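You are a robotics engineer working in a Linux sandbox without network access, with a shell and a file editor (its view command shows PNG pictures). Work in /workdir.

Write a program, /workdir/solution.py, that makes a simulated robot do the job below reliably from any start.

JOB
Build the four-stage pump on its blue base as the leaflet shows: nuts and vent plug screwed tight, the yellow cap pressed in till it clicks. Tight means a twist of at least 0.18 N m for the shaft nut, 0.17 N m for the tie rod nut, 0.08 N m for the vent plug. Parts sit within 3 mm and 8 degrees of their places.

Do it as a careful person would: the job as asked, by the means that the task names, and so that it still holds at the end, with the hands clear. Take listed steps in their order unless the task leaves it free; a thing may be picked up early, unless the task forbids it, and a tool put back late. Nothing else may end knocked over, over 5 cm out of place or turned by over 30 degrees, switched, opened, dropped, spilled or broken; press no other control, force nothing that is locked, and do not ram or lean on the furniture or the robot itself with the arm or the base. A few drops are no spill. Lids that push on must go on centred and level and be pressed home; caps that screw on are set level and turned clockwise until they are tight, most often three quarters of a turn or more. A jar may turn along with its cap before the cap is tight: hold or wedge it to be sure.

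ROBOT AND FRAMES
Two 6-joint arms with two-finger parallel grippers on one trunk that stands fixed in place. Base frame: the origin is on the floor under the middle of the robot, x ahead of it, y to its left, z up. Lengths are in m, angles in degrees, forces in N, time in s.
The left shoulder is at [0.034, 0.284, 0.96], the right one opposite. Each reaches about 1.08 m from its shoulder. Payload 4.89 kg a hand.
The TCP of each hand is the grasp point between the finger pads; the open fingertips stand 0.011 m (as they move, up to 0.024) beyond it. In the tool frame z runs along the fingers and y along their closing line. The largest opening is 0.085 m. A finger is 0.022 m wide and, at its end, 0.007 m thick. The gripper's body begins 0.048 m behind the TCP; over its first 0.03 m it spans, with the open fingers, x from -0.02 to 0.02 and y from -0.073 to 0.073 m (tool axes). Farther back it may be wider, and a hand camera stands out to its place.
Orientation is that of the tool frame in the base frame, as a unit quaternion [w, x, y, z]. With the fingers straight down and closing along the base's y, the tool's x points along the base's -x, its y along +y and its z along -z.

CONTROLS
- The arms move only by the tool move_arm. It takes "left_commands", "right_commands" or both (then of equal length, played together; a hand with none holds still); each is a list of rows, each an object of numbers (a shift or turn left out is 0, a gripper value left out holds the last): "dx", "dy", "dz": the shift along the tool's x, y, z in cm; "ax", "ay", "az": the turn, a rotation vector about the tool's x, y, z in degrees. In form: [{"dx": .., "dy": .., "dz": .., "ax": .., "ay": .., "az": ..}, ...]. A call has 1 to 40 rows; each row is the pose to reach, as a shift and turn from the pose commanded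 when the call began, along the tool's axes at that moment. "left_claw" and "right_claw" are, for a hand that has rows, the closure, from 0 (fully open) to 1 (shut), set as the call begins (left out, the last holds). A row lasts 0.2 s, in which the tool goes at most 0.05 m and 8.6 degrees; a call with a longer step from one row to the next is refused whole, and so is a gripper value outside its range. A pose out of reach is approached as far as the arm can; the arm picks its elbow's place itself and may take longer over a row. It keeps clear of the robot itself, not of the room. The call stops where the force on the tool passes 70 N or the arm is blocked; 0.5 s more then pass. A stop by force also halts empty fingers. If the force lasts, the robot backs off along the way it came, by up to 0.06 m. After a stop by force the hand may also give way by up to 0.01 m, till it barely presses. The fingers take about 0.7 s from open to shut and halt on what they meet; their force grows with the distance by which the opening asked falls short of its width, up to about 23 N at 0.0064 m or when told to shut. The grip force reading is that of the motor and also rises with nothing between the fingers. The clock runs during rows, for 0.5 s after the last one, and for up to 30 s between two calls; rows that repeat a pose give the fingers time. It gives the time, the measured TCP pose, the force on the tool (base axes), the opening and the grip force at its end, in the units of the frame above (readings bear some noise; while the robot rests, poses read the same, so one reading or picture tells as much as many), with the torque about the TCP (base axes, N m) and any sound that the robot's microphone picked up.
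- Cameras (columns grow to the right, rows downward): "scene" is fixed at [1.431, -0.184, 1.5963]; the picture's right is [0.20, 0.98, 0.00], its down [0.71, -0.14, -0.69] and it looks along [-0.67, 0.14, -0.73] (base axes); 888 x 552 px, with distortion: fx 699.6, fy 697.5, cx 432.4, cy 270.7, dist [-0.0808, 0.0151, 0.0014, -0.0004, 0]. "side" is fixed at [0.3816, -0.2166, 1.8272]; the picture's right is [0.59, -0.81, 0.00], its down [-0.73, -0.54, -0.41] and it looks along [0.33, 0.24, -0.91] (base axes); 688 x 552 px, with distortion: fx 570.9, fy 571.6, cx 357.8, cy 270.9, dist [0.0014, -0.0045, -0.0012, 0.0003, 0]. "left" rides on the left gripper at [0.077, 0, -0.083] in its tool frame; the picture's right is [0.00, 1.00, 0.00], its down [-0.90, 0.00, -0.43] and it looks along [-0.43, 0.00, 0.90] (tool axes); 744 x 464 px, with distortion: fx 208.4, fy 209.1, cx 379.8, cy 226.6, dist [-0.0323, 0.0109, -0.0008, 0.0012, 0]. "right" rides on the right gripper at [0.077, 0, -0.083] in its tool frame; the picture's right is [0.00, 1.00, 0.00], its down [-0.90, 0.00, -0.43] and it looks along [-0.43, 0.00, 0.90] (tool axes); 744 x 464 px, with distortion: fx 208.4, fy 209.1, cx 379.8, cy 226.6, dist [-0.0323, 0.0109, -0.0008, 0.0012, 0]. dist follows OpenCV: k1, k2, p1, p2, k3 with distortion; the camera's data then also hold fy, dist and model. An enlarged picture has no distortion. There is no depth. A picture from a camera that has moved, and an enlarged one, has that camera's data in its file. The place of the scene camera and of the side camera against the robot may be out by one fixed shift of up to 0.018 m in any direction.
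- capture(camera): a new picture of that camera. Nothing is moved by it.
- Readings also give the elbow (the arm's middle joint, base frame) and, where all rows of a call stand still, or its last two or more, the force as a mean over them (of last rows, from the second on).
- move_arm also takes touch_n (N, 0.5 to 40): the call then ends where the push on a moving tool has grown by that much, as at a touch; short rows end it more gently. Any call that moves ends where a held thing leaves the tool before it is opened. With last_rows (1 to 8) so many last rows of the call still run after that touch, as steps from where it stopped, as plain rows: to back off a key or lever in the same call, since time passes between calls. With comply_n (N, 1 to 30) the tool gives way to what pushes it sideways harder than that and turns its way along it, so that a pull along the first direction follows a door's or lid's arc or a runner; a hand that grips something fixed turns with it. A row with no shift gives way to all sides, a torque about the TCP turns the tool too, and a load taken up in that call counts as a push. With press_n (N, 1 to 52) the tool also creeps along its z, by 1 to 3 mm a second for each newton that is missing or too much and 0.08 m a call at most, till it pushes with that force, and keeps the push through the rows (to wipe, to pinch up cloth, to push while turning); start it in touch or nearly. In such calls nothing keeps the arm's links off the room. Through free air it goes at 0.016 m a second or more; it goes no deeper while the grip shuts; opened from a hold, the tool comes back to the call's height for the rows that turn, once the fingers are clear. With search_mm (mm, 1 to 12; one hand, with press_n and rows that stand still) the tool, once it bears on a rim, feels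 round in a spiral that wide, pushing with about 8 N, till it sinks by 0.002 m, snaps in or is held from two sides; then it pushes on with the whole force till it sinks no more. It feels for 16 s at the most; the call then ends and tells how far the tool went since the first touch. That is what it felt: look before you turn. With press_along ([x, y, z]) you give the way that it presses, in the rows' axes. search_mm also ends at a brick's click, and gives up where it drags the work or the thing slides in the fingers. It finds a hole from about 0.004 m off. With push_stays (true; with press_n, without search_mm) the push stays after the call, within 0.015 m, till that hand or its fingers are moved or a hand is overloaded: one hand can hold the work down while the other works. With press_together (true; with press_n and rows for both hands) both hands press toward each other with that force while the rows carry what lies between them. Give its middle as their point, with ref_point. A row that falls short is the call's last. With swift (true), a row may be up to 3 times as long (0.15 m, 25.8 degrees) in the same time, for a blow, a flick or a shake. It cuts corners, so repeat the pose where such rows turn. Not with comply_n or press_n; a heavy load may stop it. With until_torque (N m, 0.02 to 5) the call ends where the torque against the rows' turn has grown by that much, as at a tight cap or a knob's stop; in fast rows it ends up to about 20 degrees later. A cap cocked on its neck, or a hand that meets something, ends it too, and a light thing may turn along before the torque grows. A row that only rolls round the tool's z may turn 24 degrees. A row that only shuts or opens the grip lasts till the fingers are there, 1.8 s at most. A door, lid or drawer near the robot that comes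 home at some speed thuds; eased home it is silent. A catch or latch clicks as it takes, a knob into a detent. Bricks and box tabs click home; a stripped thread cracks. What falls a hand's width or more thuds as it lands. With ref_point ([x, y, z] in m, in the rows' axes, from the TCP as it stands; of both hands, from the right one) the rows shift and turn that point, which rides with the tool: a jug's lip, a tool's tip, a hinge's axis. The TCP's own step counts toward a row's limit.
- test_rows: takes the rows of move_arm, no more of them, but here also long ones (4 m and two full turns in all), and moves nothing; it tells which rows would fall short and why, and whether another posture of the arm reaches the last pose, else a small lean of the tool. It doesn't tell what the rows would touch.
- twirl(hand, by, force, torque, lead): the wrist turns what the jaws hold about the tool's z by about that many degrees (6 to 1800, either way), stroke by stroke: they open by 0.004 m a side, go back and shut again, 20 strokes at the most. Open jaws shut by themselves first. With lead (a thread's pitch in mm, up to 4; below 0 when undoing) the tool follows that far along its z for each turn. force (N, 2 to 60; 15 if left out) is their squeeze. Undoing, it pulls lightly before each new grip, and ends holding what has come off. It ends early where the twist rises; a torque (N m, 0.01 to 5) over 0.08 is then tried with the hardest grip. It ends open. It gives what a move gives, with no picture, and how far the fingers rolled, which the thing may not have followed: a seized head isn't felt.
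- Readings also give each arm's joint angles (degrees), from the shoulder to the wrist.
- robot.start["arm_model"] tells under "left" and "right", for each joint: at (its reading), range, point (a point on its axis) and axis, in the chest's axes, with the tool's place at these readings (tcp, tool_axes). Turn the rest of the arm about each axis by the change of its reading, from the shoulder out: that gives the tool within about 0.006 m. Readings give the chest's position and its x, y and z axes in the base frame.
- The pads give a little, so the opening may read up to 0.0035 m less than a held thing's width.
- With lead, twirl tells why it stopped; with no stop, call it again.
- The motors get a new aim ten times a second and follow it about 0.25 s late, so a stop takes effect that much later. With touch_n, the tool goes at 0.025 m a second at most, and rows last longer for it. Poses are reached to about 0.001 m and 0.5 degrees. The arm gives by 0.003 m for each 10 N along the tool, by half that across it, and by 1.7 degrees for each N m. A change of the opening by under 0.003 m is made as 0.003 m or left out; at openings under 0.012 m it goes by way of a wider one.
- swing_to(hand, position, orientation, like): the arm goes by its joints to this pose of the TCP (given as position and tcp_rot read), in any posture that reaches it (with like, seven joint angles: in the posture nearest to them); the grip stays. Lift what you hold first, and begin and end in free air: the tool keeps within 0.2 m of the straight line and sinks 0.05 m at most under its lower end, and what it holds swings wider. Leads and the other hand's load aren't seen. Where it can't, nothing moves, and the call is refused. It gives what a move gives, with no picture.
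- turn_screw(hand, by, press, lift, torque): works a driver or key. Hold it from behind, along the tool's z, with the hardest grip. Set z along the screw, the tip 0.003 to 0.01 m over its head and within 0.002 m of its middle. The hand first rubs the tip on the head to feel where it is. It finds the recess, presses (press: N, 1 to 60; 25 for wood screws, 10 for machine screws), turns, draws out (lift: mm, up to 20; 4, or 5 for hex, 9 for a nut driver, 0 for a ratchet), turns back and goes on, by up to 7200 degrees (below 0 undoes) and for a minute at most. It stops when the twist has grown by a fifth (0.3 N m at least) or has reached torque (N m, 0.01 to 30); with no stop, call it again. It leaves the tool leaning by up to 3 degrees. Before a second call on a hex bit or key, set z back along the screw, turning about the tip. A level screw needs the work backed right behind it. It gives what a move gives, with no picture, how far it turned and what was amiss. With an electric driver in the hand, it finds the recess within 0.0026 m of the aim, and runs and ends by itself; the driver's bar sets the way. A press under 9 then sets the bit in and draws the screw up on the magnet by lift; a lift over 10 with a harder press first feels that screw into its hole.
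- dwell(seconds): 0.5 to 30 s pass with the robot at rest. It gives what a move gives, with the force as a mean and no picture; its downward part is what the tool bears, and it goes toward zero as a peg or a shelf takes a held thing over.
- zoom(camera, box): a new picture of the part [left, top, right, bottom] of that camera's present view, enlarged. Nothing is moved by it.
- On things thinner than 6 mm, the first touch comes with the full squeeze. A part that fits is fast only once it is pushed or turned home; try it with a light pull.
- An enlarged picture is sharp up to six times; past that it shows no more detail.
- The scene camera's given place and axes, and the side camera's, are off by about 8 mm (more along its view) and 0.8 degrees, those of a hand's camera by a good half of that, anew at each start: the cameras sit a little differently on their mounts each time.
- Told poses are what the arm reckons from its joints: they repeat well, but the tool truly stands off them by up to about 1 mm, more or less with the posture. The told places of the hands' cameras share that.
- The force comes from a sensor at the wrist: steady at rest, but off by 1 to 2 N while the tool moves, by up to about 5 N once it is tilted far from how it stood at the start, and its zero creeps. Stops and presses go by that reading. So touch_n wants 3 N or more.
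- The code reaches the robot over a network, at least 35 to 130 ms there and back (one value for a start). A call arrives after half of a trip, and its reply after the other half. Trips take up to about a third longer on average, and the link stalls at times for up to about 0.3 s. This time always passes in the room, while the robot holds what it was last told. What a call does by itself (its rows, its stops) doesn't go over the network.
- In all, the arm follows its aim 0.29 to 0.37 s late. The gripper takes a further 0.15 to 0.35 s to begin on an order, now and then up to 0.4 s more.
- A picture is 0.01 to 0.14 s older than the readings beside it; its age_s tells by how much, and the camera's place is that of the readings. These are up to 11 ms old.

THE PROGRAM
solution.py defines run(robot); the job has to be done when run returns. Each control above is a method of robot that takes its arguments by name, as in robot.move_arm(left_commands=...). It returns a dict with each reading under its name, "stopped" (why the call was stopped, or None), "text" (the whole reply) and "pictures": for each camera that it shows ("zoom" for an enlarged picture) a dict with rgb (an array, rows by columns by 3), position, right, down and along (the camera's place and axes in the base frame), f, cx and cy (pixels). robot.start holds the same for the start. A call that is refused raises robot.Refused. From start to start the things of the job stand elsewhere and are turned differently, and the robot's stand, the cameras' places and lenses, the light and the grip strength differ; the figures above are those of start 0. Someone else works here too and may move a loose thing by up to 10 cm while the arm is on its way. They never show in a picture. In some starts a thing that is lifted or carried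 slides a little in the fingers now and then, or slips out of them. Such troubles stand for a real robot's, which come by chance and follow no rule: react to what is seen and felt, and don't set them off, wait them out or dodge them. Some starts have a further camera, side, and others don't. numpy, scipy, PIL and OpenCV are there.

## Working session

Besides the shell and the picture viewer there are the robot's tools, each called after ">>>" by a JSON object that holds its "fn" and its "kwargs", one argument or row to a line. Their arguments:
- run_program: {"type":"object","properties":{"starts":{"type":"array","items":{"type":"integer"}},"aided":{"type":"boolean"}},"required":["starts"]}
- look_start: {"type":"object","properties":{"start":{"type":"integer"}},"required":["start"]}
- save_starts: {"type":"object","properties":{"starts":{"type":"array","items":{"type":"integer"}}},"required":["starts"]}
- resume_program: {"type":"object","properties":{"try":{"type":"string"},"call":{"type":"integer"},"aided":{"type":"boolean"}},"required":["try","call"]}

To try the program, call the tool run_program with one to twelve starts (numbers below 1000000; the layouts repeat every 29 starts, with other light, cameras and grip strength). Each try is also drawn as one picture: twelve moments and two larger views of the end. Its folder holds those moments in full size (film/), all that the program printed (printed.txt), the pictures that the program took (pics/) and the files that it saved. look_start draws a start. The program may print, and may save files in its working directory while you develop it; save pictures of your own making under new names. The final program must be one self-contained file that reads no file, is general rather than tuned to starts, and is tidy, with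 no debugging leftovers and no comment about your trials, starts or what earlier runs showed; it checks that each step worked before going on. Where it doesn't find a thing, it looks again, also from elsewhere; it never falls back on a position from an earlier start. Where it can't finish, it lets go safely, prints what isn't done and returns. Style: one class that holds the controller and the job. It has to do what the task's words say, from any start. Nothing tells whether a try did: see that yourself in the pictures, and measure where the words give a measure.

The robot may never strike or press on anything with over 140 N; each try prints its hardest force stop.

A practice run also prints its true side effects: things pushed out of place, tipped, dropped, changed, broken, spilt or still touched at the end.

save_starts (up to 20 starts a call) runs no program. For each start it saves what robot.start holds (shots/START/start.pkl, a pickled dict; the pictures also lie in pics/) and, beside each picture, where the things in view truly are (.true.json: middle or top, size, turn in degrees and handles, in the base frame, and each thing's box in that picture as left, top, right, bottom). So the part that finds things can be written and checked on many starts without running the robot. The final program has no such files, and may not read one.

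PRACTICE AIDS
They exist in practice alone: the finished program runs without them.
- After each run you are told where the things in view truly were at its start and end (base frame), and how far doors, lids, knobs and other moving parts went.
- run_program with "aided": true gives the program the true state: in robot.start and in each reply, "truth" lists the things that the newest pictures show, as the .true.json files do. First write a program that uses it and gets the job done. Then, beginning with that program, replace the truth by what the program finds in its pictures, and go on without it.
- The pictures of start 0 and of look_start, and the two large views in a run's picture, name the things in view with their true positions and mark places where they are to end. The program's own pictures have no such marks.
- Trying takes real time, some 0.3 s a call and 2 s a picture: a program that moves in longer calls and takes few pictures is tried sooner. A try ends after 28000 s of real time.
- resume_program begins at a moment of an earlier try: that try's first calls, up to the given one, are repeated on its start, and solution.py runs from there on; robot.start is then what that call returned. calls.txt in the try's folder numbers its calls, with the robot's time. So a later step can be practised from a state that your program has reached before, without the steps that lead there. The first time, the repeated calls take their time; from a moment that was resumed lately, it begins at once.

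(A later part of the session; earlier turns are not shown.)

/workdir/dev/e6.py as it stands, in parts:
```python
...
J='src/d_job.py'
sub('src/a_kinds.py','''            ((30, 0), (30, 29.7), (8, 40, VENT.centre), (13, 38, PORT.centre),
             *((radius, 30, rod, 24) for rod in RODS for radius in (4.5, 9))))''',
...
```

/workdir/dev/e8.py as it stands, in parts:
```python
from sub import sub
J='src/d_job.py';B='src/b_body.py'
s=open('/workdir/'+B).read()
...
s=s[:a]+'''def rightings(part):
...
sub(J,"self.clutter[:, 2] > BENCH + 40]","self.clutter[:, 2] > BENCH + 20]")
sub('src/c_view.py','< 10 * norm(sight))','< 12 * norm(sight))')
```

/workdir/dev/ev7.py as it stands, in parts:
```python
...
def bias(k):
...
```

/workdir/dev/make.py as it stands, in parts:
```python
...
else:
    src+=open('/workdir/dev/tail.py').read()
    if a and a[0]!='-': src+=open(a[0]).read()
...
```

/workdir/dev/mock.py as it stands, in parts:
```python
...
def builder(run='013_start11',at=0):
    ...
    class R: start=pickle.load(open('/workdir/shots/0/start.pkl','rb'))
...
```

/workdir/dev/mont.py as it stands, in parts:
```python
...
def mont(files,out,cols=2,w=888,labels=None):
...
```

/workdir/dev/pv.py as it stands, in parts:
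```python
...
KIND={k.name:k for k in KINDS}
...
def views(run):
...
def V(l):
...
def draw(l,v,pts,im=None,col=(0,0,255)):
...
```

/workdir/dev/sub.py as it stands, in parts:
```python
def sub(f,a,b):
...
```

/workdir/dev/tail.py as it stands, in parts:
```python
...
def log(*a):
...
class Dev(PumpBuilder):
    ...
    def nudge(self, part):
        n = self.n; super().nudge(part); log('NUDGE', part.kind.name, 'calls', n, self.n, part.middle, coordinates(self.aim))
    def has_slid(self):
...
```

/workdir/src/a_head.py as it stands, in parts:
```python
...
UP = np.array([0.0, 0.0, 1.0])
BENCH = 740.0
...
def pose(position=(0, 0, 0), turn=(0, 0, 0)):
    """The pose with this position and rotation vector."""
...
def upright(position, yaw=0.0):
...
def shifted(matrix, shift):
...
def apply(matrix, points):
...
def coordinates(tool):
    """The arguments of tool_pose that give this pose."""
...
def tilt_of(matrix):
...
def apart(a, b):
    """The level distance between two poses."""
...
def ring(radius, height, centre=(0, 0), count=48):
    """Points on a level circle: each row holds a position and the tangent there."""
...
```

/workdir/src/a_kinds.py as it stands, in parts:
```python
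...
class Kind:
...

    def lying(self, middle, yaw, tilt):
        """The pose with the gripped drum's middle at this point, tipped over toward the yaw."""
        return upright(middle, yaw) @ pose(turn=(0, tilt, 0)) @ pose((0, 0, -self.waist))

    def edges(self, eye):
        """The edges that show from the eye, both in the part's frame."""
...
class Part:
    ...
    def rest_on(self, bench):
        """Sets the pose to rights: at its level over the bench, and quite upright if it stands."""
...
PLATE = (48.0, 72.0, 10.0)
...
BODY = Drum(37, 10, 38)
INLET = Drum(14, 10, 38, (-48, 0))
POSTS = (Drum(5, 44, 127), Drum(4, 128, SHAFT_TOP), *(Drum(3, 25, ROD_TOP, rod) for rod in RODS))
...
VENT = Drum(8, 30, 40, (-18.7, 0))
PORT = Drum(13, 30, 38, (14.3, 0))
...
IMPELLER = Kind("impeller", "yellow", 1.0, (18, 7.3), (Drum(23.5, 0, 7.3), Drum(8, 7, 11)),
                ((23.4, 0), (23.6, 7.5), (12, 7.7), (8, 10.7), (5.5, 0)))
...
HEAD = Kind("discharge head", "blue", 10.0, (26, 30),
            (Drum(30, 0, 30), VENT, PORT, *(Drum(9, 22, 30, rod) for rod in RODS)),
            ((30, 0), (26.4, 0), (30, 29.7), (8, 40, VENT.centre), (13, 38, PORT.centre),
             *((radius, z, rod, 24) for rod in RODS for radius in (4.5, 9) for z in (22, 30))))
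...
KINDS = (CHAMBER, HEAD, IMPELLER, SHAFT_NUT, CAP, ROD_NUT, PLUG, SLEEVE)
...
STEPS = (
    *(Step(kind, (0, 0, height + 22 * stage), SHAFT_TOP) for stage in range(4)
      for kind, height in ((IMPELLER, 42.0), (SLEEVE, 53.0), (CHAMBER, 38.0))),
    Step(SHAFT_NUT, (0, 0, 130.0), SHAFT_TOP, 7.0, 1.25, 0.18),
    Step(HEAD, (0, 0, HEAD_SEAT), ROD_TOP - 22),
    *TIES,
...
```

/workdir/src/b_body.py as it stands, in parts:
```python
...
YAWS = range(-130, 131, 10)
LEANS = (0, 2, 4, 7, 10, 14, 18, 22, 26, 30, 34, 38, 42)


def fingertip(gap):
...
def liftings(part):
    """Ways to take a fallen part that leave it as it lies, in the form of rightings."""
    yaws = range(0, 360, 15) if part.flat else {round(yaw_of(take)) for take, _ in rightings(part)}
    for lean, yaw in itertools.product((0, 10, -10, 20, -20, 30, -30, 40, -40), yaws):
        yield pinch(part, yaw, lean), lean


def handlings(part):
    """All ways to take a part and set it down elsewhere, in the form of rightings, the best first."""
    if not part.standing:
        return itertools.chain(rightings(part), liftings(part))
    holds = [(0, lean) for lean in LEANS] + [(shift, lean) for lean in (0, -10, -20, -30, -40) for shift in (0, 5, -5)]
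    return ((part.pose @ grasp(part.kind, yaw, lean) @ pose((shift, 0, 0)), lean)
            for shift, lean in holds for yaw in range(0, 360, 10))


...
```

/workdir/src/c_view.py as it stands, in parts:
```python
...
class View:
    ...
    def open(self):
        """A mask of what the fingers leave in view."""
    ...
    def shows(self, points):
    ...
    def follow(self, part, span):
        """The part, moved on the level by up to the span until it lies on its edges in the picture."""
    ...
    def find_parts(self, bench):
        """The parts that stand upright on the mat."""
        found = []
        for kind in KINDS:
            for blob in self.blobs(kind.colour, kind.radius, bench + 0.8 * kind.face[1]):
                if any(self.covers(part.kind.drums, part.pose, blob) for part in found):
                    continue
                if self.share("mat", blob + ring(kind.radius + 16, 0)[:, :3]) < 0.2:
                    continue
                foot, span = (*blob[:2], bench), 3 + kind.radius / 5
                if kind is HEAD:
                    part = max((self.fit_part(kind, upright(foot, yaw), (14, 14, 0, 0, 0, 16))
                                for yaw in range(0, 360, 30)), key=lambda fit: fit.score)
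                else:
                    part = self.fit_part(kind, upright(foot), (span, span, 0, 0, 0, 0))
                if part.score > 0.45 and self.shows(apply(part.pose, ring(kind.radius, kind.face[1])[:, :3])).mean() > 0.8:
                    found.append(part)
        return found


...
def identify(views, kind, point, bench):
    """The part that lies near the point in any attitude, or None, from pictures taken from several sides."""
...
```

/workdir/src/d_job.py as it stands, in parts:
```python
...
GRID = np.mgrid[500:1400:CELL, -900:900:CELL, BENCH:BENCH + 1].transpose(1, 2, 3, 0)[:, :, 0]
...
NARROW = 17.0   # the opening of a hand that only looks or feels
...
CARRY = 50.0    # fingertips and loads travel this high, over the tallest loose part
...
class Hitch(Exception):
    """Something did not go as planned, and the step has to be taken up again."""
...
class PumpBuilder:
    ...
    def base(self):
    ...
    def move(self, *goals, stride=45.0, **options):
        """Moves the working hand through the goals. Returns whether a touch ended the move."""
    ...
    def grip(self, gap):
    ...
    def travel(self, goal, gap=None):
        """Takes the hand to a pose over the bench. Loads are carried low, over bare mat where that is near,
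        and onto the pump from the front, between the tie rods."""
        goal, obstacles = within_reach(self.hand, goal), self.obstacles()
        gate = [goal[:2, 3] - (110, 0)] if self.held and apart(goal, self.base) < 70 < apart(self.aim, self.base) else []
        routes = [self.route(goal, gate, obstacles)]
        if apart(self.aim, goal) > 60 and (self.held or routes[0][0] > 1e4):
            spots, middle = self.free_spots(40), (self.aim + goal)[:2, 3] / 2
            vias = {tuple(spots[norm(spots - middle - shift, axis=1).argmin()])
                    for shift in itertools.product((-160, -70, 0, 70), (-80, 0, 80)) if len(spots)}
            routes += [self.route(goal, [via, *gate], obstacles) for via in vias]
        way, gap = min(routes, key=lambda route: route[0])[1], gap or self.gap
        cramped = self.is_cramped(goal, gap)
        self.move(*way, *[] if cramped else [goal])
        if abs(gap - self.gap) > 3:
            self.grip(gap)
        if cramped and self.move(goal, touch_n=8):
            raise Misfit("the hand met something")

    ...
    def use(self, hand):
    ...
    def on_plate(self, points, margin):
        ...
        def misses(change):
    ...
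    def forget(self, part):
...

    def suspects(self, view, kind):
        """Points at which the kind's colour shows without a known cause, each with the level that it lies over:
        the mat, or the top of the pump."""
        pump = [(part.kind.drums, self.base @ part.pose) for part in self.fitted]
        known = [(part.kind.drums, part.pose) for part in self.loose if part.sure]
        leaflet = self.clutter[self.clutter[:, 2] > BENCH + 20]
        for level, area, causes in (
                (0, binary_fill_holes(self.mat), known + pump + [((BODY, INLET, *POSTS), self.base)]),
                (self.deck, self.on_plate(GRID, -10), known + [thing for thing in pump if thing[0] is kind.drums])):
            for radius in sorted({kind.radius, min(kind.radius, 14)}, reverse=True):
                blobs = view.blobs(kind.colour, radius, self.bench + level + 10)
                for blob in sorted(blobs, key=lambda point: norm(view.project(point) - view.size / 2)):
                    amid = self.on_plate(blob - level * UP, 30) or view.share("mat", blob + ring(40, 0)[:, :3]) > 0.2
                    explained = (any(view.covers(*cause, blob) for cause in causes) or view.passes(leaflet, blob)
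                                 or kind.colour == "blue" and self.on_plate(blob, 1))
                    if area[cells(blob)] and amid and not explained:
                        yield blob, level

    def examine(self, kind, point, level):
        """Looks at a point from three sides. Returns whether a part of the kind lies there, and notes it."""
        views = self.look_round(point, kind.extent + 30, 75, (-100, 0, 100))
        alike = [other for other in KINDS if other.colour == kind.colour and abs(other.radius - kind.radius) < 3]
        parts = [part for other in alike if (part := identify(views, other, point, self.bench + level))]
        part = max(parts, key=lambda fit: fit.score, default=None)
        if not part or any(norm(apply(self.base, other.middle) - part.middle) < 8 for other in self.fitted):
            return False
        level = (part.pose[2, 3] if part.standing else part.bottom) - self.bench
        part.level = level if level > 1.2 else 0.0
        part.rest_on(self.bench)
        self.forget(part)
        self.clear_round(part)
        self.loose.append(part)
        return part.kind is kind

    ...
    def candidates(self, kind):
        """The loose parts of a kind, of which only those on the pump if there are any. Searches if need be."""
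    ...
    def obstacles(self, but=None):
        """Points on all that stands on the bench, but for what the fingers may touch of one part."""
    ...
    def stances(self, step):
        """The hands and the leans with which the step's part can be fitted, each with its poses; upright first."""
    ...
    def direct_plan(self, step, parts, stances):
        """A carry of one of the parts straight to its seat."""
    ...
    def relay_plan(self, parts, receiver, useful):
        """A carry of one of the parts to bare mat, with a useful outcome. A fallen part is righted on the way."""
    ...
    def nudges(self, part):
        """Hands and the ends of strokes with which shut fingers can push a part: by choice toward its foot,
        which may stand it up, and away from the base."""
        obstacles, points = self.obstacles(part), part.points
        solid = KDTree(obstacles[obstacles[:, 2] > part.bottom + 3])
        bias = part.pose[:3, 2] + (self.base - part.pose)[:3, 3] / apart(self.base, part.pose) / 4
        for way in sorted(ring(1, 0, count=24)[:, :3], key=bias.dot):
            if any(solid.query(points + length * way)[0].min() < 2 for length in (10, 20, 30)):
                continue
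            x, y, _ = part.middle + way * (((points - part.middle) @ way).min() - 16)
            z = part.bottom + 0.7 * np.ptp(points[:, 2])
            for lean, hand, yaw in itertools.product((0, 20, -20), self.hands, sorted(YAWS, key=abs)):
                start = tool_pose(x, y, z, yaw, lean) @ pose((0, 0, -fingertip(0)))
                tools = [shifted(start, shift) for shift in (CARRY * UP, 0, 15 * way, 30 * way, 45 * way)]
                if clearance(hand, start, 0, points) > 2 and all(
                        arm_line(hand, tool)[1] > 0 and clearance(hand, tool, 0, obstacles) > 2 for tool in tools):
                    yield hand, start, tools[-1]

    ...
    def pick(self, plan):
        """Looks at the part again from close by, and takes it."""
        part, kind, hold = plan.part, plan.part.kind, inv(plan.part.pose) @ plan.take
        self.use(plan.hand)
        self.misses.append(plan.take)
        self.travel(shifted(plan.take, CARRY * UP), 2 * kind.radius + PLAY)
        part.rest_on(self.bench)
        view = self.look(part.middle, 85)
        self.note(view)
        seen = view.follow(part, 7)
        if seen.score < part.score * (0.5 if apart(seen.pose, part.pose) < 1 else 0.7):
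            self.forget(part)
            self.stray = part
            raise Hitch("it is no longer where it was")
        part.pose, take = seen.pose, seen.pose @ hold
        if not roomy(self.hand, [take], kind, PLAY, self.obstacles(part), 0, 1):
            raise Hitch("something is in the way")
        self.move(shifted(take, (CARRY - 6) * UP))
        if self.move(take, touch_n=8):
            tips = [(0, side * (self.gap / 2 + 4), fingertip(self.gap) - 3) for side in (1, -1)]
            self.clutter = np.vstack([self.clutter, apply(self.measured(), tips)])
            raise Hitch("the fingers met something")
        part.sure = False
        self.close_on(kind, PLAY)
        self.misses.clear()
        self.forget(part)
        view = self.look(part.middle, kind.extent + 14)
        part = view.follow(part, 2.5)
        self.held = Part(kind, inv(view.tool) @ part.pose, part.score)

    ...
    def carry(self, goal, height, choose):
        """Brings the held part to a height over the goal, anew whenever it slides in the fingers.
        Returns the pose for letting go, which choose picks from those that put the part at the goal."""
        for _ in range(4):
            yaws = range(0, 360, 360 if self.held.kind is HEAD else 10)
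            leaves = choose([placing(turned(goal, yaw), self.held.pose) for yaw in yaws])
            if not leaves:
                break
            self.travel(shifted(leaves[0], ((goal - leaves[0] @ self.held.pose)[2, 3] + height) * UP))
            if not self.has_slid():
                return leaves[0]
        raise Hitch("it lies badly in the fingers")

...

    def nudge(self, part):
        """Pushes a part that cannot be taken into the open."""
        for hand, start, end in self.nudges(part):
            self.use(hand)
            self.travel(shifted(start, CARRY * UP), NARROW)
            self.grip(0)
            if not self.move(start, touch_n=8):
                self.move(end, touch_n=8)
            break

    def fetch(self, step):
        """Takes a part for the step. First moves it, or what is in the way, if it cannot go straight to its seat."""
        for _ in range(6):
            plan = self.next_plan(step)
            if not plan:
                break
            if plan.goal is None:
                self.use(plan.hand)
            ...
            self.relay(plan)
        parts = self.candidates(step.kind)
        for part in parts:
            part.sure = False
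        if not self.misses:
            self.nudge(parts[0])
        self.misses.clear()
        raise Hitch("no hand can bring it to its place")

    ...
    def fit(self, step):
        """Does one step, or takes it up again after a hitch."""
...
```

View /tmp/m.png

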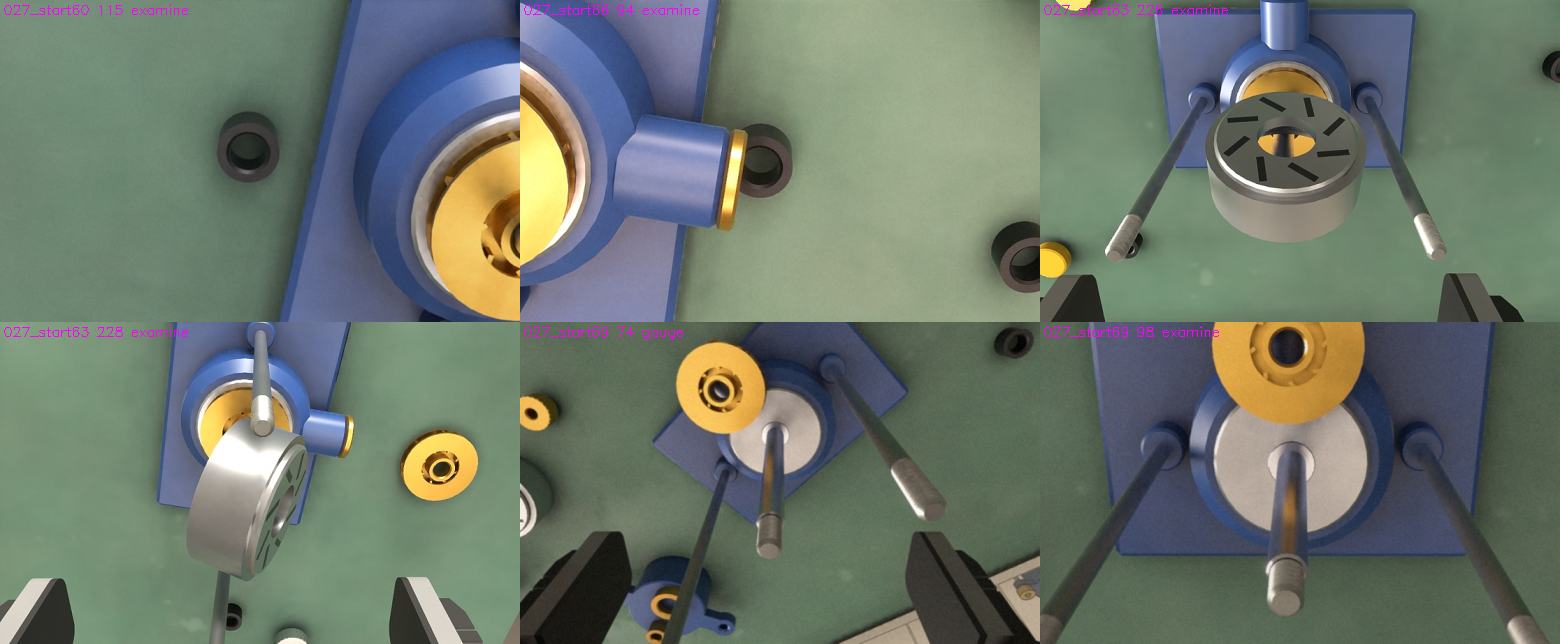

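```bash
cd /workdir && mkdir -p dev/bak2 && cp src/*.py dev/bak2/ && cat dev/sub.py && cat > dev/e9.py <<'EOF'
from sub import sub
J='src/d_job.py'
# heading of a lying part is kept
sub(J,"""        for _ in range(4):
            yaws = range(0, 360, 360 if self.held.kind is HEAD else 10)
""","""        yaws = [0] if self.held.kind is HEAD or tilt_of(goal) > 45 else range(0, 360, 10)
        for _ in range(4):
""")
# deck search
sub(J,"""        leaflet = self.clutter[self.clutter[:, 2] > BENCH + 20]
        for level, area, causes in (
                (0, binary_fill_holes(self.mat), known + pump + [((BODY, INLET, *POSTS), self.base)]),
                (self.deck, self.on_plate(GRID, -10), known + [thing for thing in pump if thing[0] is kind.drums])):
""","""        twins = [((VENT, PORT) if part.kind is HEAD else part.kind.drums, self.base @ part.pose)
                 for part in self.fitted if part.kind is HEAD or part.kind.resembles(kind)]
        leaflet = self.clutter[self.clutter[:, 2] > BENCH + 20]
        for level, area, causes in (
                (0, binary_fill_holes(self.mat), known + pump + [((BODY, INLET, *POSTS), self.base)]),
                (self.deck, norm(GRID - self.base[:3, 3], axis=2) < 50, known + twins)):
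""")
sub(J,"""        alike = [other for other in KINDS if other.colour == kind.colour and abs(other.radius - kind.radius) < 3]
        parts = [part for other in alike if (part := identify(views, other, point, self.bench + level))]
        part = max(parts, key=lambda fit: fit.score, default=None)
""","""        parts = [identify(views, other, point, self.bench + level) for other in KINDS if other.resembles(kind)]
        part = max(filter(None, parts), key=lambda fit: fit.score, default=None)
""")
sub('src/a_kinds.py',"""    def lying(self, middle""","""    def resembles(self, other):
        return self.colour == other.colour and abs(self.radius - other.radius) < 3

    def lying(self, middle""")
sub(J,"""        gate = [goal[:2, 3] - (110, 0)] if self.held and apart(goal, self.base) < 70 < apart(self.aim, self.base) else []
""","""        arriving = self.held and apart(goal, self.base) < 70 < apart(self.aim, self.base)
        gate = [goal[:2, 3] - (110, 0)] if arriving else []
""")
sub('src/c_view.py',"""                if part.score > 0.45 and self.shows(apply(part.pose, ring(kind.radius, kind.face[1])[:, :3])).mean() > 0.8:
""","""                outline = apply(part.pose, ring(kind.radius, kind.face[1])[:, :3])
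                if part.score > 0.45 and self.shows(outline).mean() > 0.8:
""")
EOF
cd dev && python3 e9.py && cat > t8.py <<'EOF'
"""coverage of takes and nudges round the pump"""
from mock import *
from multiprocessing import Pool
run=sys.argv[1];name=sys.argv[2];n=int(sys.argv[3]);tilt=float(sys.argv[4])
b=builder(run,0);b.fitted=list(b.places.values())[:n];kind=KIND[name];step=STEPS[n];assert step.kind is kind
S=b.stances(step);b.loose=[];solid=KDTree(b.obstacles())
def one(xy):
    x,y=xy;rng=np.random.default_rng(abs(int(x*1000+y)))
    p=Part(kind,kind.lying(apply(b.base,(x,y,0)),rng.uniform(0,360),tilt))
    p.level=10 if abs(x)<46 and abs(y)<70 else 0;p.rest_on(b.bench)
    q=apply(inv(b.base),p.points)
    if (not p.level and np.all(np.abs(q)<PLATE,axis=1).any()) or np.hypot(x,y)<37+kind.radius or np.hypot(x,abs(y)-47)<7+kind.radius or (np.all(np.abs(q-(-45,0,25))<(14,13,13),axis=1)).any(): return ' '
    b.loose=[p]
    if b.direct_plan(step,[p],S): return '.'
    if pl:=b.relay_plan([p],S[0][0],lambda part:b.direct_plan(step,[part],S)): return 'r' if tilt_of(pl.goal)<10 else 'l'
    return 'n' if next(b.nudges(p),None) else '#'
X=range(110,-111,-11);Y=range(110,-111,-22);t=time.time()
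with Pool() as P: R=P.map(one,[(x,y) for x in X for y in Y],1)
print(name,n,tilt,b.base[:2,3],round(time.time()-t),{c:R.count(c) for c in '.rln#'})
for i,x in enumerate(X): print(f'{x:5d}',''.join(R[i*len(Y):(i+1)*len(Y)]))
EOF
nproc; OMP_NUM_THREADS=1 timeout 550 python3 t8.py 027_start60 sleeve 7 0
```

```text
def sub(f,a,b):
    f='/workdir/'+f; s=open(f).read(); assert s.count(a)==1,(f,a,s.count(a)); open(f,'w').write(s.replace(a,b))
2
sleeve 7 0.0 [835.01  99.6 ] 40 {'.': 143, 'r': 30, 'l': 0, 'n': 3, '#': 12}
  110 ...........
   99 ...........
   88 ...........
   77 ...........
   66 ..rnn###n..
   55 ..       ..
   44 ....# #r...
   33 ...r   #...
   22 .rr#   #rr.
   11 .rr     rr.
    0 .rr     rr.
  -11 .rr     rr.
  -22 .rr#   #rr.
  -33 ...r   r...
  -44 ....# #....
  -55 ..       ..
  -66 ...rrrrr...
  -77 ...........
  -88 ...........
  -99 ...........
 -110 ...........
```

```bash
cd /workdir/dev && cat > e10.py <<'EOF'
from sub import sub
J='src/d_job.py'
sub(J,'''        """Hands and the ends of strokes with which shut fingers can push a part: by choice toward its foot,
        which may stand it up, and away from the base."""
        obstacles, points''','''        """Hands and the ends of strokes with which shut fingers can push a part: by choice where its way is free,
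        toward its foot, which may stand it up, and away from the base."""
        def drawback(way):
            return any(solid.query(points + length * way)[0].min() < 2 for length in (10, 20, 30)), bias @ way

        obstacles, points''')
sub(J,'''key=bias.dot):
            if any(solid.query(points + length * way)[0].min() < 2 for length in (10, 20, 30)):
                continue
''','''key=drawback):
''')
sub(J,"itertools.product((0, 20, -20), self.hands","itertools.product(SLANTS, self.hands")
B='src/b_body.py'
sub(B,"LEANS = (0, 2, 4, 7, 10, 14, 18, 22, 26, 30, 34, 38, 42)\n","LEANS = (0, 2, 4, 7, 10, 14, 18, 22, 26, 30, 34, 38, 42)\nSLANTS = (0, 10, -10, 20, -20, 30, -30, 40, -40)\n")
sub(B,"itertools.product((0, 10, -10, 20, -20, 30, -30, 40, -40), yaws)","itertools.product(SLANTS, yaws)")
sub(B,"[(shift, lean) for lean in (0, -10, -20, -30, -40) for shift in (0, 5, -5)]","[(shift, lean) for lean in SLANTS for shift in (0, 5, -5)]")
sub(J,'''    def nudge(self, part):
        """Pushes a part that cannot be taken into the open."""
        for hand, start, end in self.nudges(part):
            self.use(hand)
            self.travel(shifted(start, CARRY * UP), NARROW)
            self.grip(0)
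            if not self.move(start, touch_n=8):
                self.move(end, touch_n=8)
            break
''','''    def nudge(self, part):
        """Pushes a part that cannot be taken into the open. Returns whether a hand could get at it."""
        for hand, start, end in self.nudges(part):
            self.use(hand)
            self.travel(shifted(start, CARRY * UP), NARROW)
            self.grip(0)
            if not self.move(start, touch_n=8):
                self.move(end, touch_n=8)
            self.move(shifted(self.aim, 30 * UP), touch_n=8)
            self.lose(part)
            return True
        return False
''')
sub(J,'''        parts = self.candidates(step.kind)
        for part in parts:
            part.sure = False
        if not self.misses:
            self.nudge(parts[0])
        self.misses.clear()
''','''        parts = sorted(self.candidates(step.kind), key=lambda part: part.standing)
        if self.misses or not any(map(self.nudge, parts)):
            self.lose(parts[0])
        self.misses.clear()
''')
sub(J,'''            self.forget(part)
            self.stray = part
            raise Hitch("it is no longer''','''            self.lose(part)
            raise Hitch("it is no longer''')
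sub(J,'''    def suspects(self''','''    def lose(self, part):
        """Takes a part off the list, to be sought afresh."""
        self.forget(part)
        self.stray = part

    def suspects(self''')
sub('dev/tail.py',"n = self.n; super().nudge(part); log('NUDGE', part.kind.name, 'calls', n, self.n, part.middle, coordinates(self.aim))","n = self.n; r = super().nudge(part); log('NUDGE', part.kind.name, 'calls', n, self.n, part.middle, coordinates(self.aim)); return r")
EOF
python3 e10.py; export OMP_NUM_THREADS=1; timeout 550 python3 t8.py 027_start60 sleeve 7 0 > /tmp/a; python3 t8.py 027_start60 sleeve 10 0 > /tmp/b;  python3 t8.py 027_start60 "tie rod nut" 14 0 > /tmp/c; python3 t8.py 027_start60 "cap" 17 90 > /tmp/d; head -qn1 /tmp/[abcd]; paste /tmp/[abcd] | sed -n 4,19p
```

```text
sleeve 7 0.0 [835.01  99.6 ] 96 {'.': 143, 'r': 30, 'l': 0, 'n': 5, '#': 10}
sleeve 10 0.0 [835.01  99.6 ] 110 {'.': 143, 'r': 29, 'l': 0, 'n': 6, '#': 10}
tie rod nut 14 0.0 [835.01  99.6 ] 97 {'.': 104, 'r': 67, 'l': 0, 'n': 7, '#': 7}
cap 17 90.0 [835.01  99.6 ] 76 {'.': 0, 'r': 55, 'l': 64, 'n': 60, '#': 7}
   88 ...........	   88 ...........	   88 .....rr.rrr	   88 rrlnnnnnrrl
   77 ...........	   77 .....rrr...	   77 ....rrrr.rr	   77 llllnnnnnln
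   66 ..rnnn#nn..	   66 ..rnnn#nn..	   66 ..rnnn#nn..	   66 rlnnnn#nnll
   55 ..       ..	   55 ..       ..	   55 ..       ..	   55 ll       nr
   44 ....# #r...	   44 ....# #r...	   44 ..rr# #rrr.	   44 lnnr# #nnnr
   33 ...r   #...	   33 ...r   #...	   33 .rrr   rrr.	   33 nrnn   nnnr
   22 .rr#   #rr.	   22 .r.#   #rr.	   22 .rr#   #rr.	   22 rln#   #nlr
   11 .rr     rr.	   11 .rr     rr.	   11 .rr     rr.	   11 lnn     nnr
    0 .rr     rr.	    0 .rr     rr.	    0 .rr     rr.	    0 lrn     nll
  -11 .rr     rr.	  -11 .rr     rr.	  -11 .rr     rr.	  -11 lnl     nnr
  -22 .rr#   #rr.	  -22 .r.#   #.r.	  -22 .rr#   #rr.	  -22 lrr#   #nrl
  -33 ...r   r...	  -33 ...r   r...	  -33 .rrr   rrr.	  -33 lnrn   rlll
  -44 ....# #....	  -44 ....# #....	  -44 ..rr   rr..	  -44 rnrr   llnl
  -55 ..       ..	  -55 ..       ..	  -55 ..       ..	  -55 rr      lll
  -66 ...rrrrr...	  -66 ...rnrrr...	  -66 ...rn nr...	  -66 lrrrn nnnrl
  -77 ...........	  -77 ...........	  -77 ....rrr....	  -77 rllrnrlrlrl
```

```bash
cd /workdir && cat > dev/x8.py <<'EOF'
class Job(Dev):
    """stop after the resumed step"""
    first=None
    def fit(self,step):
        if self.first is None: self.first=len(self.fitted); self.lost=0
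        if len(self.fitted)>self.first or self.lost: raise SystemError('end')
        super().fit(step)
    def sweep(self): return itertools.islice(super().sweep(),12)
EOF
grep -E "^STEP|^DROP" runs/027_start63/log.txt | head -6; python3 dev/make.py dev/x8.py 027_start69 71
```

```text
STEP 0 impeller at call 61 
DROP impeller call 69 [-67.  -0. 163.] 
STEP 0 impeller at call 71 
STEP 1 sleeve at call 98 
STEP 2 chamber at call 113 
DROP chamber call 121 [-13.   1. 186.] 
```

>>> {"fn": "resume_program", "kwargs": {
  "try": "027_start69",
  "call": 71
}}

```text
start 69: the program ran to its end; ended at 562 s after 155 calls; force stops 0; side effects: none; picture: runs/028_start69/film.png
truly, at the start (base frame, m): stage impeller middle [0.852, 0.503, 0.745], turned 159.0 degrees; stage sleeve middle [0.954, 0.284, 0.745], turned 8.0 degrees; stage chamber middle [0.786, -0.031, 0.752], turned 97.0 degrees; stage impeller middle [0.773, 0.16, 0.745], turned 62.0 degrees; stage sleeve middle [0.891, 0.378, 0.745], turned 28.0 degrees; stage chamber middle [0.867, -0.281, 0.752], turned 154.0 degrees; stage impeller middle [0.755, 0.318, 0.745], turned 36.0 degrees; stage sleeve middle [0.945, 0.334, 0.745], turned 128.0 degrees; stage chamber middle [0.721, -0.295, 0.752], turned 160.0 degrees; stage impeller middle [0.792, 0.391, 0.745], turned 92.0 degrees; stage sleeve middle [0.825, 0.318, 0.745], turned 38.0 degrees; stage chamber middle [0.808, -0.131, 0.752], turned 78.0 degrees; discharge head middle [0.93, -0.018, 0.76], turned 21.0 degrees; shaft nut middle [0.759, 0.535, 0.747], turned -102.0 degrees; tie rod nut middle [0.795, 0.229, 0.747], turned 85.0 degrees; tie rod nut middle [0.772, 0.043, 0.747], turned 11.0 degrees
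truly, at the end (base frame, m): stage impeller middle [0.852, 0.503, 0.745], turned 159.0 degrees; stage sleeve middle [0.954, 0.284, 0.745], turned 8.0 degrees; stage chamber middle [0.786, -0.031, 0.752], turned 97.0 degrees; stage impeller middle [0.724, 0.139, 0.745], turned -167.0 degrees; stage sleeve middle [0.891, 0.378, 0.745], turned 28.0 degrees; stage chamber middle [0.867, -0.281, 0.752], turned 154.0 degrees; stage impeller middle [0.755, 0.318, 0.745], turned 36.0 degrees; stage sleeve middle [0.945, 0.334, 0.745], turned 128.0 degrees; stage chamber middle [0.721, -0.295, 0.752], turned 160.0 degrees; stage impeller middle [0.885, 0.149, 0.787], turned 133.0 degrees; stage sleeve middle [0.825, 0.318, 0.745], turned 38.0 degrees; stage chamber middle [0.808, -0.131, 0.752], turned 78.0 degrees; discharge head middle [0.93, -0.018, 0.76], turned 21.0 degrees; shaft nut middle [0.759, 0.535, 0.747], turned -102.0 degrees; tie rod nut middle [0.795, 0.229, 0.747], turned 85.0 degrees; tie rod nut middle [0.772, 0.043, 0.747], turned 11.0 degrees
impeller: it is no longer where it was
impeller: it is no longer where it was
impeller: it is no longer where it was
impeller: it is no longer where it was
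impeller: it is no longer where it was
impeller: it is no longer where it was
harness stop end
fitted 1 calls 226 t 561.6 cpu 79
```

```bash
cd /workdir && grep -vE "^  |^STEP" runs/028_start69/log.txt | tr -s ' ' | cut -c1-150 | head -30; grep "pick zoom" runs/028_start69/log.txt | head -9 | tr '\n' ' '
```

```text
GAUGE impeller call 76 inf 
EXAMINE impeller call 86 [844.17 149.12 787.97] 38 True [846.61 149.59 779.86] tilt 0 score 0.97 level 39.9 
PLAN left impeller [846.61 149.59 779.86 0. 0. 166.76] 0.97 take [-3.24 10. ] goal False 
HITCH 0 impeller call 89 Hitch it is no longer where it was 
GAUGE impeller call 94 inf 
EXAMINE impeller call 104 [843.47 148.93 787.97] 38 True [846.46 149.69 779.87] tilt 0 score 0.96 level 39.9 
PLAN left impeller [ 846.46 149.69 779.87 -0. -0. -154.58] 0.96 take [25.42 18. ] goal False 
HITCH 0 impeller call 108 Hitch it is no longer where it was 
GAUGE impeller call 113 inf 
EXAMINE impeller call 123 [846.56 147.89 787.97] 38 True [846.66 149.64 779.58] tilt 0 score 0.96 level 39.6 
PLAN left impeller [846.66 149.64 779.58 0. 0. -52.16] 0.96 take [-22.16 30. ] goal [724. 140. 739.97 -0. -0. -30. ] 
HITCH 0 impeller call 127 Hitch it is no longer where it was 
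GAUGE impeller call 132 inf 
EXAMINE impeller call 142 [843.41 150.68 787.97] 38 True [846.58 149.58 779.41] tilt 0 score 0.98 level 39.4 
PLAN left impeller [846.58 149.58 779.41 0. 0. 166.86] 0.98 take [ 6.86 38. ] goal [724. 140. 739.97 -0. -0. 160. ] 
HITCH 0 impeller call 145 Hitch it is no longer where it was 
GAUGE impeller call 150 inf 
EXAMINE impeller call 160 [846.97 149.56 787.97] 38 True [846.59 149.5 779.77] tilt 0 score 0.95 level 39.8 
PLAN left impeller [ 846.59 149.5 779.77 -0. -0. -154.55] 0.95 take [35.45 42. ] goal [724. 140. 739.97 -0. 0. 170. ] 
HITCH 0 impeller call 164 Hitch it is no longer where it was 
GAUGE impeller call 169 inf 
EXAMINE impeller call 179 [843.29 150.96 787.97] 38 True [846.79 149.61 779.71] tilt 0 score 0.98 level 39.7 
PLAN left impeller [ 846.79 149.61 779.71 -0. -0. -154.53] 0.98 take [-44.53 42. ] goal [ 724. 140. 739.97 0. -0. -110. ] 
HITCH 0 impeller call 183 Hitch it is no longer where it was 
GAUGE impeller call 188 inf 
EXAMINE impeller call 198 [843.78 147.68 787.97] 38 True [846.51 149.58 779.72] tilt 0 score 0.97 level 39.7 
PLAN left impeller [ 846.51 149.58 779.72 -0. -0. -154.55] 0.97 take [-134.55 -40. ] goal [724. 140. 739.97 0. 0. -60. ] 
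SLID impeller call 210 [ 0.2 -0. 0.73] [0. 6. 0.] 0.96 
PLAN left impeller [791.76 391.05 740. 0. 0. 0. ] 0.98 take [-0. 0.] goal False 
  89 pick zoom @158   108 pick zoom @210   127 pick zoom @260   145 pick zoom @308   164 pick zoom @357   183 pick zoom @408   203 pick zoom @462   207 pick zoom @469   216 pick zoom @494 
```

```bash
cd /workdir/dev && cat > t9.py <<'EOF'
from pv import *
L=views('028_start69');ims=[]
for n in (89,108,145):
    v=V(L[n]);p=Part(IMPELLER,upright((846.6,149.6,779.8)));s=v.follow(p,7);print(n,s.score,s.pose[:3,3],coordinates(L[n]['tool']))
    im=draw(L[n],v,apply(p.pose,IMPELLER.edges(apply(inv(p.pose),v.eye))[:,:3]));cv2.imwrite(f'/tmp/{n}.png',im);ims.append(f'/tmp/{n}.png')
mont(ims,'/tmp/m.png',3,520,ims)
EOF
python3 t9.py; grep -E "^  (8[6-9]|90) " ../runs/028_start69/log.txt | cut -c1-200
```

```text
89 0.6058823529411764 [845.47 149.43 779.8 ] [846.5  149.6  854.1   -2.89  10.22]
108 0.622093023255814 [845.49 149.06 779.8 ] [845.9  149.4  854.5   25.24  18.01]
145 0.5647058823529412 [845.26 149.39 779.8 ] [839.5  148.8  853.5    6.6   38.26]
  86 examine zoom @140
  87 t216.3 pick l 19  [846.5, 149.6, 854.2, -2.9, 10.2] F[-0.7, -0.1, 1.0] T0.02 gap 85.2 @155
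  88 t217.8 pick l 1 claw=0.28 [846.5, 149.6, 854.1, -2.9, 10.2] F[-1.0, 0.0, 0.8] T0.02 gap 61.2 @157
  89 pick zoom @158
  90 t221.7 gauge l 11  [885.4, 149.7, 896.6, -45.3, -0.0] F[-0.6, -0.1, 0.5] T0.03 gap 61.2 @161
```

View /tmp/m.png

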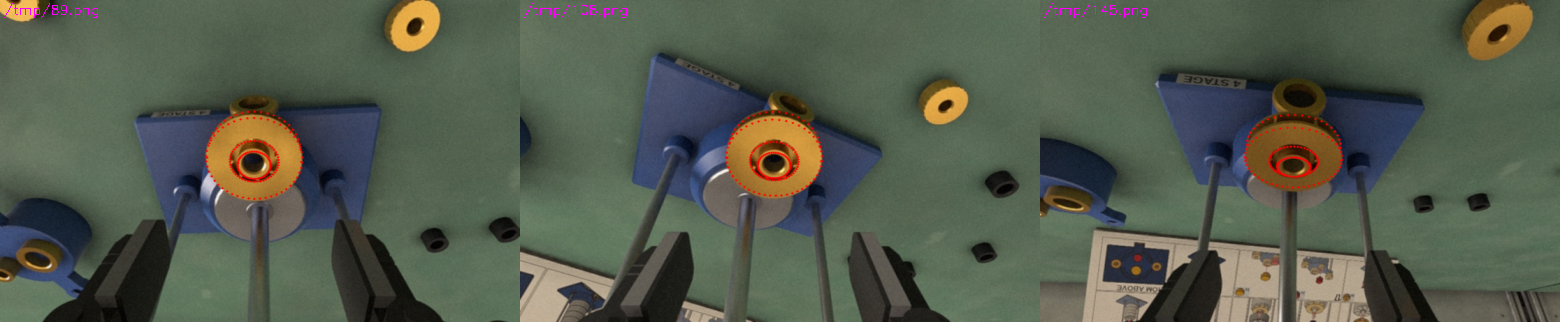

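```bash
cd /workdir/dev && python3 - <<'EOF'
from sub import sub
sub('src/d_job.py',"(0.5 if apart(seen.pose, part.pose) < 1 else 0.7)","(0.5 if apart(seen.pose, part.pose) < 2.5 else 0.7)")
EOF
cd .. && python3 dev/make.py dev/x8.py 027_start61 84
```

```text
(no output)
```

>>> {"fn": "resume_program", "kwargs": {
  "try": "027_start61",
  "call": 84
}}

```text
start 61: the program ran to its end; ended at 460 s after 119 calls; force stops 0; side effects: none; picture: runs/029_start61/film.png
truly, at the start (base frame, m): stage impeller middle [0.961, 0.412, 0.745], turned 71.0 degrees; stage sleeve middle [0.854, 0.236, 0.745], turned 92.0 degrees; stage chamber middle [0.762, -0.189, 0.752], turned 165.0 degrees; stage impeller middle [0.775, 0.176, 0.745], turned -26.0 degrees; stage sleeve middle [0.708, 0.033, 0.745], turned 170.0 degrees; stage chamber middle [0.656, -0.231, 0.752], turned 47.0 degrees; stage impeller middle [0.699, 0.132, 0.745], turned 106.0 degrees; stage sleeve middle [0.655, 0.261, 0.745], turned 28.0 degrees; stage chamber middle [0.689, -0.102, 0.752], turned -5.0 degrees; stage impeller middle [0.964, 0.225, 0.745], turned 177.0 degrees; stage sleeve middle [0.745, 0.241, 0.745], turned -30.0 degrees; stage chamber middle [0.946, -0.016, 0.752], turned -161.0 degrees; discharge head middle [0.922, -0.145, 0.76], turned 24.0 degrees; shaft nut middle [0.781, 0.451, 0.747], turned -124.0 degrees; tie rod nut middle [0.633, 0.105, 0.747], turned 141.0 degrees; tie rod nut middle [0.64, 0.053, 0.747], turned -51.0 degrees
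truly, at the end (base frame, m): stage impeller middle [0.961, 0.412, 0.745], turned 71.0 degrees; stage sleeve middle [0.835, 0.05, 0.798], turned 53.0 degrees; stage chamber middle [0.762, -0.189, 0.752], turned 165.0 degrees; stage impeller middle [0.835, 0.049, 0.787], turned -69.0 degrees; stage sleeve middle [0.8, 0.049, 0.783], turned -20.0 degrees; stage chamber middle [0.656, -0.231, 0.752], turned 47.0 degrees; stage impeller middle [0.699, 0.132, 0.745], turned 106.0 degrees; stage sleeve middle [0.655, 0.261, 0.745], turned 28.0 degrees; stage chamber middle [0.689, -0.102, 0.752], turned -5.0 degrees; stage impeller middle [0.964, 0.225, 0.745], turned 177.0 degrees; stage sleeve middle [0.745, 0.241, 0.745], turned -30.0 degrees; stage chamber middle [0.946, -0.016, 0.752], turned -161.0 degrees; discharge head middle [0.922, -0.145, 0.76], turned 24.0 degrees; shaft nut middle [0.781, 0.451, 0.747], turned -124.0 degrees; tie rod nut middle [0.633, 0.105, 0.747], turned 141.0 degrees; tie rod nut middle [0.64, 0.053, 0.747], turned -51.0 degrees
sleeve: no hand can bring it to its place
sleeve: it is no longer where it was
harness stop end
fitted 2 calls 203 t 459.6 cpu 44
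```

```bash
cd /workdir && grep -vE "^  |^STEP" runs/029_start61/log.txt | tr -s ' ' | cut -c1-150 | head -30; python3 dev/make.py dev/x8.py 027_start63 123
```

```text
GAUGE sleeve call 89 inf 
EXAMINE sleeve call 99 [997.76 -18.42 749.19] 0 False 
EXAMINE sleeve call 105 [997.76 114.74 749.19] 0 False 
EXAMINE sleeve call 111 [797.12 50.01 798.49] 49.3 False 
EXAMINE sleeve call 125 [899.9 -16.85 749.19] 0 False 
EXAMINE sleeve call 131 [899.9 121.98 749.19] 0 False 
EXAMINE sleeve call 137 [834.9 50.35 808.49] 49.3 True [839.91 44.37 795.69] tilt 90 score 0.61 level 48.2 
NUDGE sleeve calls 137 137 [836.17 48.41 795.74] [ 834.9 50.08 883.49 -100.07 -0.11] 
HITCH 1 sleeve call 137 Hitch no hand can bring it to its place 
GAUGE sleeve call 141 inf 
EXAMINE sleeve call 151 [1009.23 113.67 749.19] 0 False 
EXAMINE sleeve call 157 [1010.65 -19.5 749.19] 0 False 
EXAMINE sleeve call 163 [798.55 50.04 798.49] 49.3 False 
EXAMINE sleeve call 177 [834.9 50.35 808.49] 49.3 False 
PLAN left sleeve [853.31 236.6 740. 0. 0. 0. ] 0.95 take [-0. 0.] goal False 
HITCH 1 sleeve call 180 Hitch it is no longer where it was 
EXAMINE sleeve call 190 [882.44 181.12 749.19] 0 True [882.2 180.24 739.19] tilt 0 score 0.97 level 0.0 
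PLAN left sleeve [882.2 180.24 739.19 0. 0. 0. ] 0.97 take [0. 0.] goal False 
```

>>> {"fn": "resume_program", "kwargs": {
  "try": "027_start63",
  "call": 123
}}

```text
start 63: the program ran to its end; ended at 2803 s after 927 calls; force stops 0; side effects: none; picture: runs/030_start63/film.png
truly, at the start (base frame, m): stage impeller middle [1.101, 0.367, 0.745], turned 122.0 degrees; stage sleeve middle [0.82, 0.212, 0.745], turned -155.0 degrees; stage chamber middle [0.675, 0.107, 0.752], turned 76.0 degrees; stage impeller middle [0.891, 0.394, 0.745], turned 174.0 degrees; stage sleeve middle [0.942, -0.06, 0.745], turned -133.0 degrees; stage chamber middle [0.695, -0.418, 0.752], turned -17.0 degrees; stage impeller middle [0.806, 0.376, 0.745], turned -71.0 degrees; stage sleeve middle [0.878, 0.291, 0.745], turned 27.0 degrees; stage chamber middle [0.692, -0.134, 0.752], turned -163.0 degrees; stage impeller middle [0.798, 0.306, 0.745], turned 88.0 degrees; stage sleeve middle [0.685, 0.401, 0.745], turned 64.0 degrees; stage chamber middle [0.975, -0.336, 0.752], turned -110.0 degrees; discharge head middle [0.852, -0.167, 0.76], turned 6.0 degrees; shaft nut middle [0.77, 0.229, 0.747], turned -129.0 degrees; tie rod nut middle [0.744, 0.357, 0.747], turned -15.0 degrees; tie rod nut middle [0.776, -0.063, 0.747], turned 167.0 degrees
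truly, at the end (base frame, m): stage impeller middle [1.101, 0.367, 0.745], turned 122.0 degrees; stage sleeve middle [0.82, 0.212, 0.745], turned -155.0 degrees; stage chamber middle [0.831, 0.054, 0.858], turned 52.0 degrees; stage impeller middle [0.707, 0.065, 0.745], turned 138.0 degrees; stage sleeve middle [0.942, -0.06, 0.745], turned -133.0 degrees; stage chamber middle [0.695, -0.418, 0.752], turned -17.0 degrees; stage impeller middle [0.835, 0.05, 0.787], turned -15.0 degrees; stage sleeve middle [0.835, 0.05, 0.798], turned 73.0 degrees; stage chamber middle [0.837, 0.049, 0.884], turned -121.0 degrees; stage impeller middle [0.798, 0.306, 0.745], turned 88.0 degrees; stage sleeve middle [0.685, 0.401, 0.745], turned 64.0 degrees; stage chamber middle [0.975, -0.336, 0.752], turned -110.0 degrees; discharge head middle [0.852, -0.167, 0.76], turned 6.0 degrees; shaft nut middle [0.77, 0.229, 0.747], turned -129.0 degrees; tie rod nut middle [0.744, 0.357, 0.747], turned -15.0 degrees; tie rod nut middle [0.776, -0.063, 0.747], turned 167.0 degrees
chamber: no hand can bring it to its place
chamber: no hand can bring it to its place
chamber: no hand can bring it to its place
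chamber: no hand can bring it to its place
chamber: no hand can bring it to its place
chamber: the fingers met something
chamber: it is caught over its seat
chamber: it is caught over its seat
Not fitted: chamber, impeller, sleeve, chamber, impeller, sleeve, chamber, impeller, sleeve, chamber, shaft nut, discharge head, tie rod nut, tie rod nut, vent plug, cap
fitted 2 calls 1050 t 2802.8 cpu 753
```

```bash
cd /workdir && grep -vE "^  |^STEP" runs/030_start63/log.txt | tr -s ' ' | cut -c1-150 | grep -v "0 False" | head -30
```

```text
GAUGE chamber call 128 inf 
EXAMINE chamber call 150 [862.32 43.59 798.86] 49.3 False 
EXAMINE chamber call 156 [839.32 69.59 798.86] 49.3 False 
EXAMINE chamber call 162 [829.98 27.59 798.86] 49.3 False 
EXAMINE chamber call 168 [878.98 57.92 798.86] 49.3 False 
EXAMINE chamber call 174 [874.32 29.92 798.86] 49.3 False 
EXAMINE chamber call 196 [854.98 8.14 798.86] 49.3 False 
EXAMINE chamber call 252 [844.41 43.91 798.86] 49.3 False 
EXAMINE chamber call 258 [834.72 49.54 808.86] 49.3 False 
EXAMINE chamber call 264 [834.72 49.54 858.56] 82.0 True [840.15 52.78 852.75] tilt 68 score 0.90 level 85.5 
NUDGE chamber calls 264 264 [830.14 50.91 856.91] [834.56 49.62 933.83 100.07 0.09] 
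HITCH 2 chamber call 264 Hitch no hand can bring it to its place 
GAUGE chamber call 268 inf 
EXAMINE chamber call 296 [855.18 43.71 798.86] 49.3 False 
EXAMINE chamber call 302 [830.85 65.05 798.86] 49.3 False 
EXAMINE chamber call 308 [870.51 62.71 798.86] 49.3 False 
EXAMINE chamber call 314 [872.85 34.71 798.86] 49.3 False 
EXAMINE chamber call 336 [852.55 14.49 798.86] 49.3 False 
EXAMINE chamber call 370 [868.04 82.11 798.86] 49.3 False 
EXAMINE chamber call 392 [834.72 49.54 808.86] 49.3 False 
EXAMINE chamber call 398 [834.72 49.54 858.56] 82.0 True [840.08 52.68 853.01] tilt 68 score 0.87 level 85.8 
NUDGE chamber calls 398 398 [830.07 50.81 857.15] [834.81 49.52 933.48 -99.99 0. ] 
HITCH 2 chamber call 398 Hitch no hand can bring it to its place 
GAUGE chamber call 402 inf 
EXAMINE chamber call 430 [854.9 44.6 798.86] 49.3 False 
EXAMINE chamber call 436 [830.57 65.94 798.86] 49.3 False 
EXAMINE chamber call 442 [870.23 63.6 798.86] 49.3 False 
EXAMINE chamber call 448 [872.57 33.27 798.86] 49.3 False 
EXAMINE chamber call 470 [853.81 17.48 798.86] 49.3 False 
EXAMINE chamber call 514 [834.72 49.54 808.86] 49.3 False 
```

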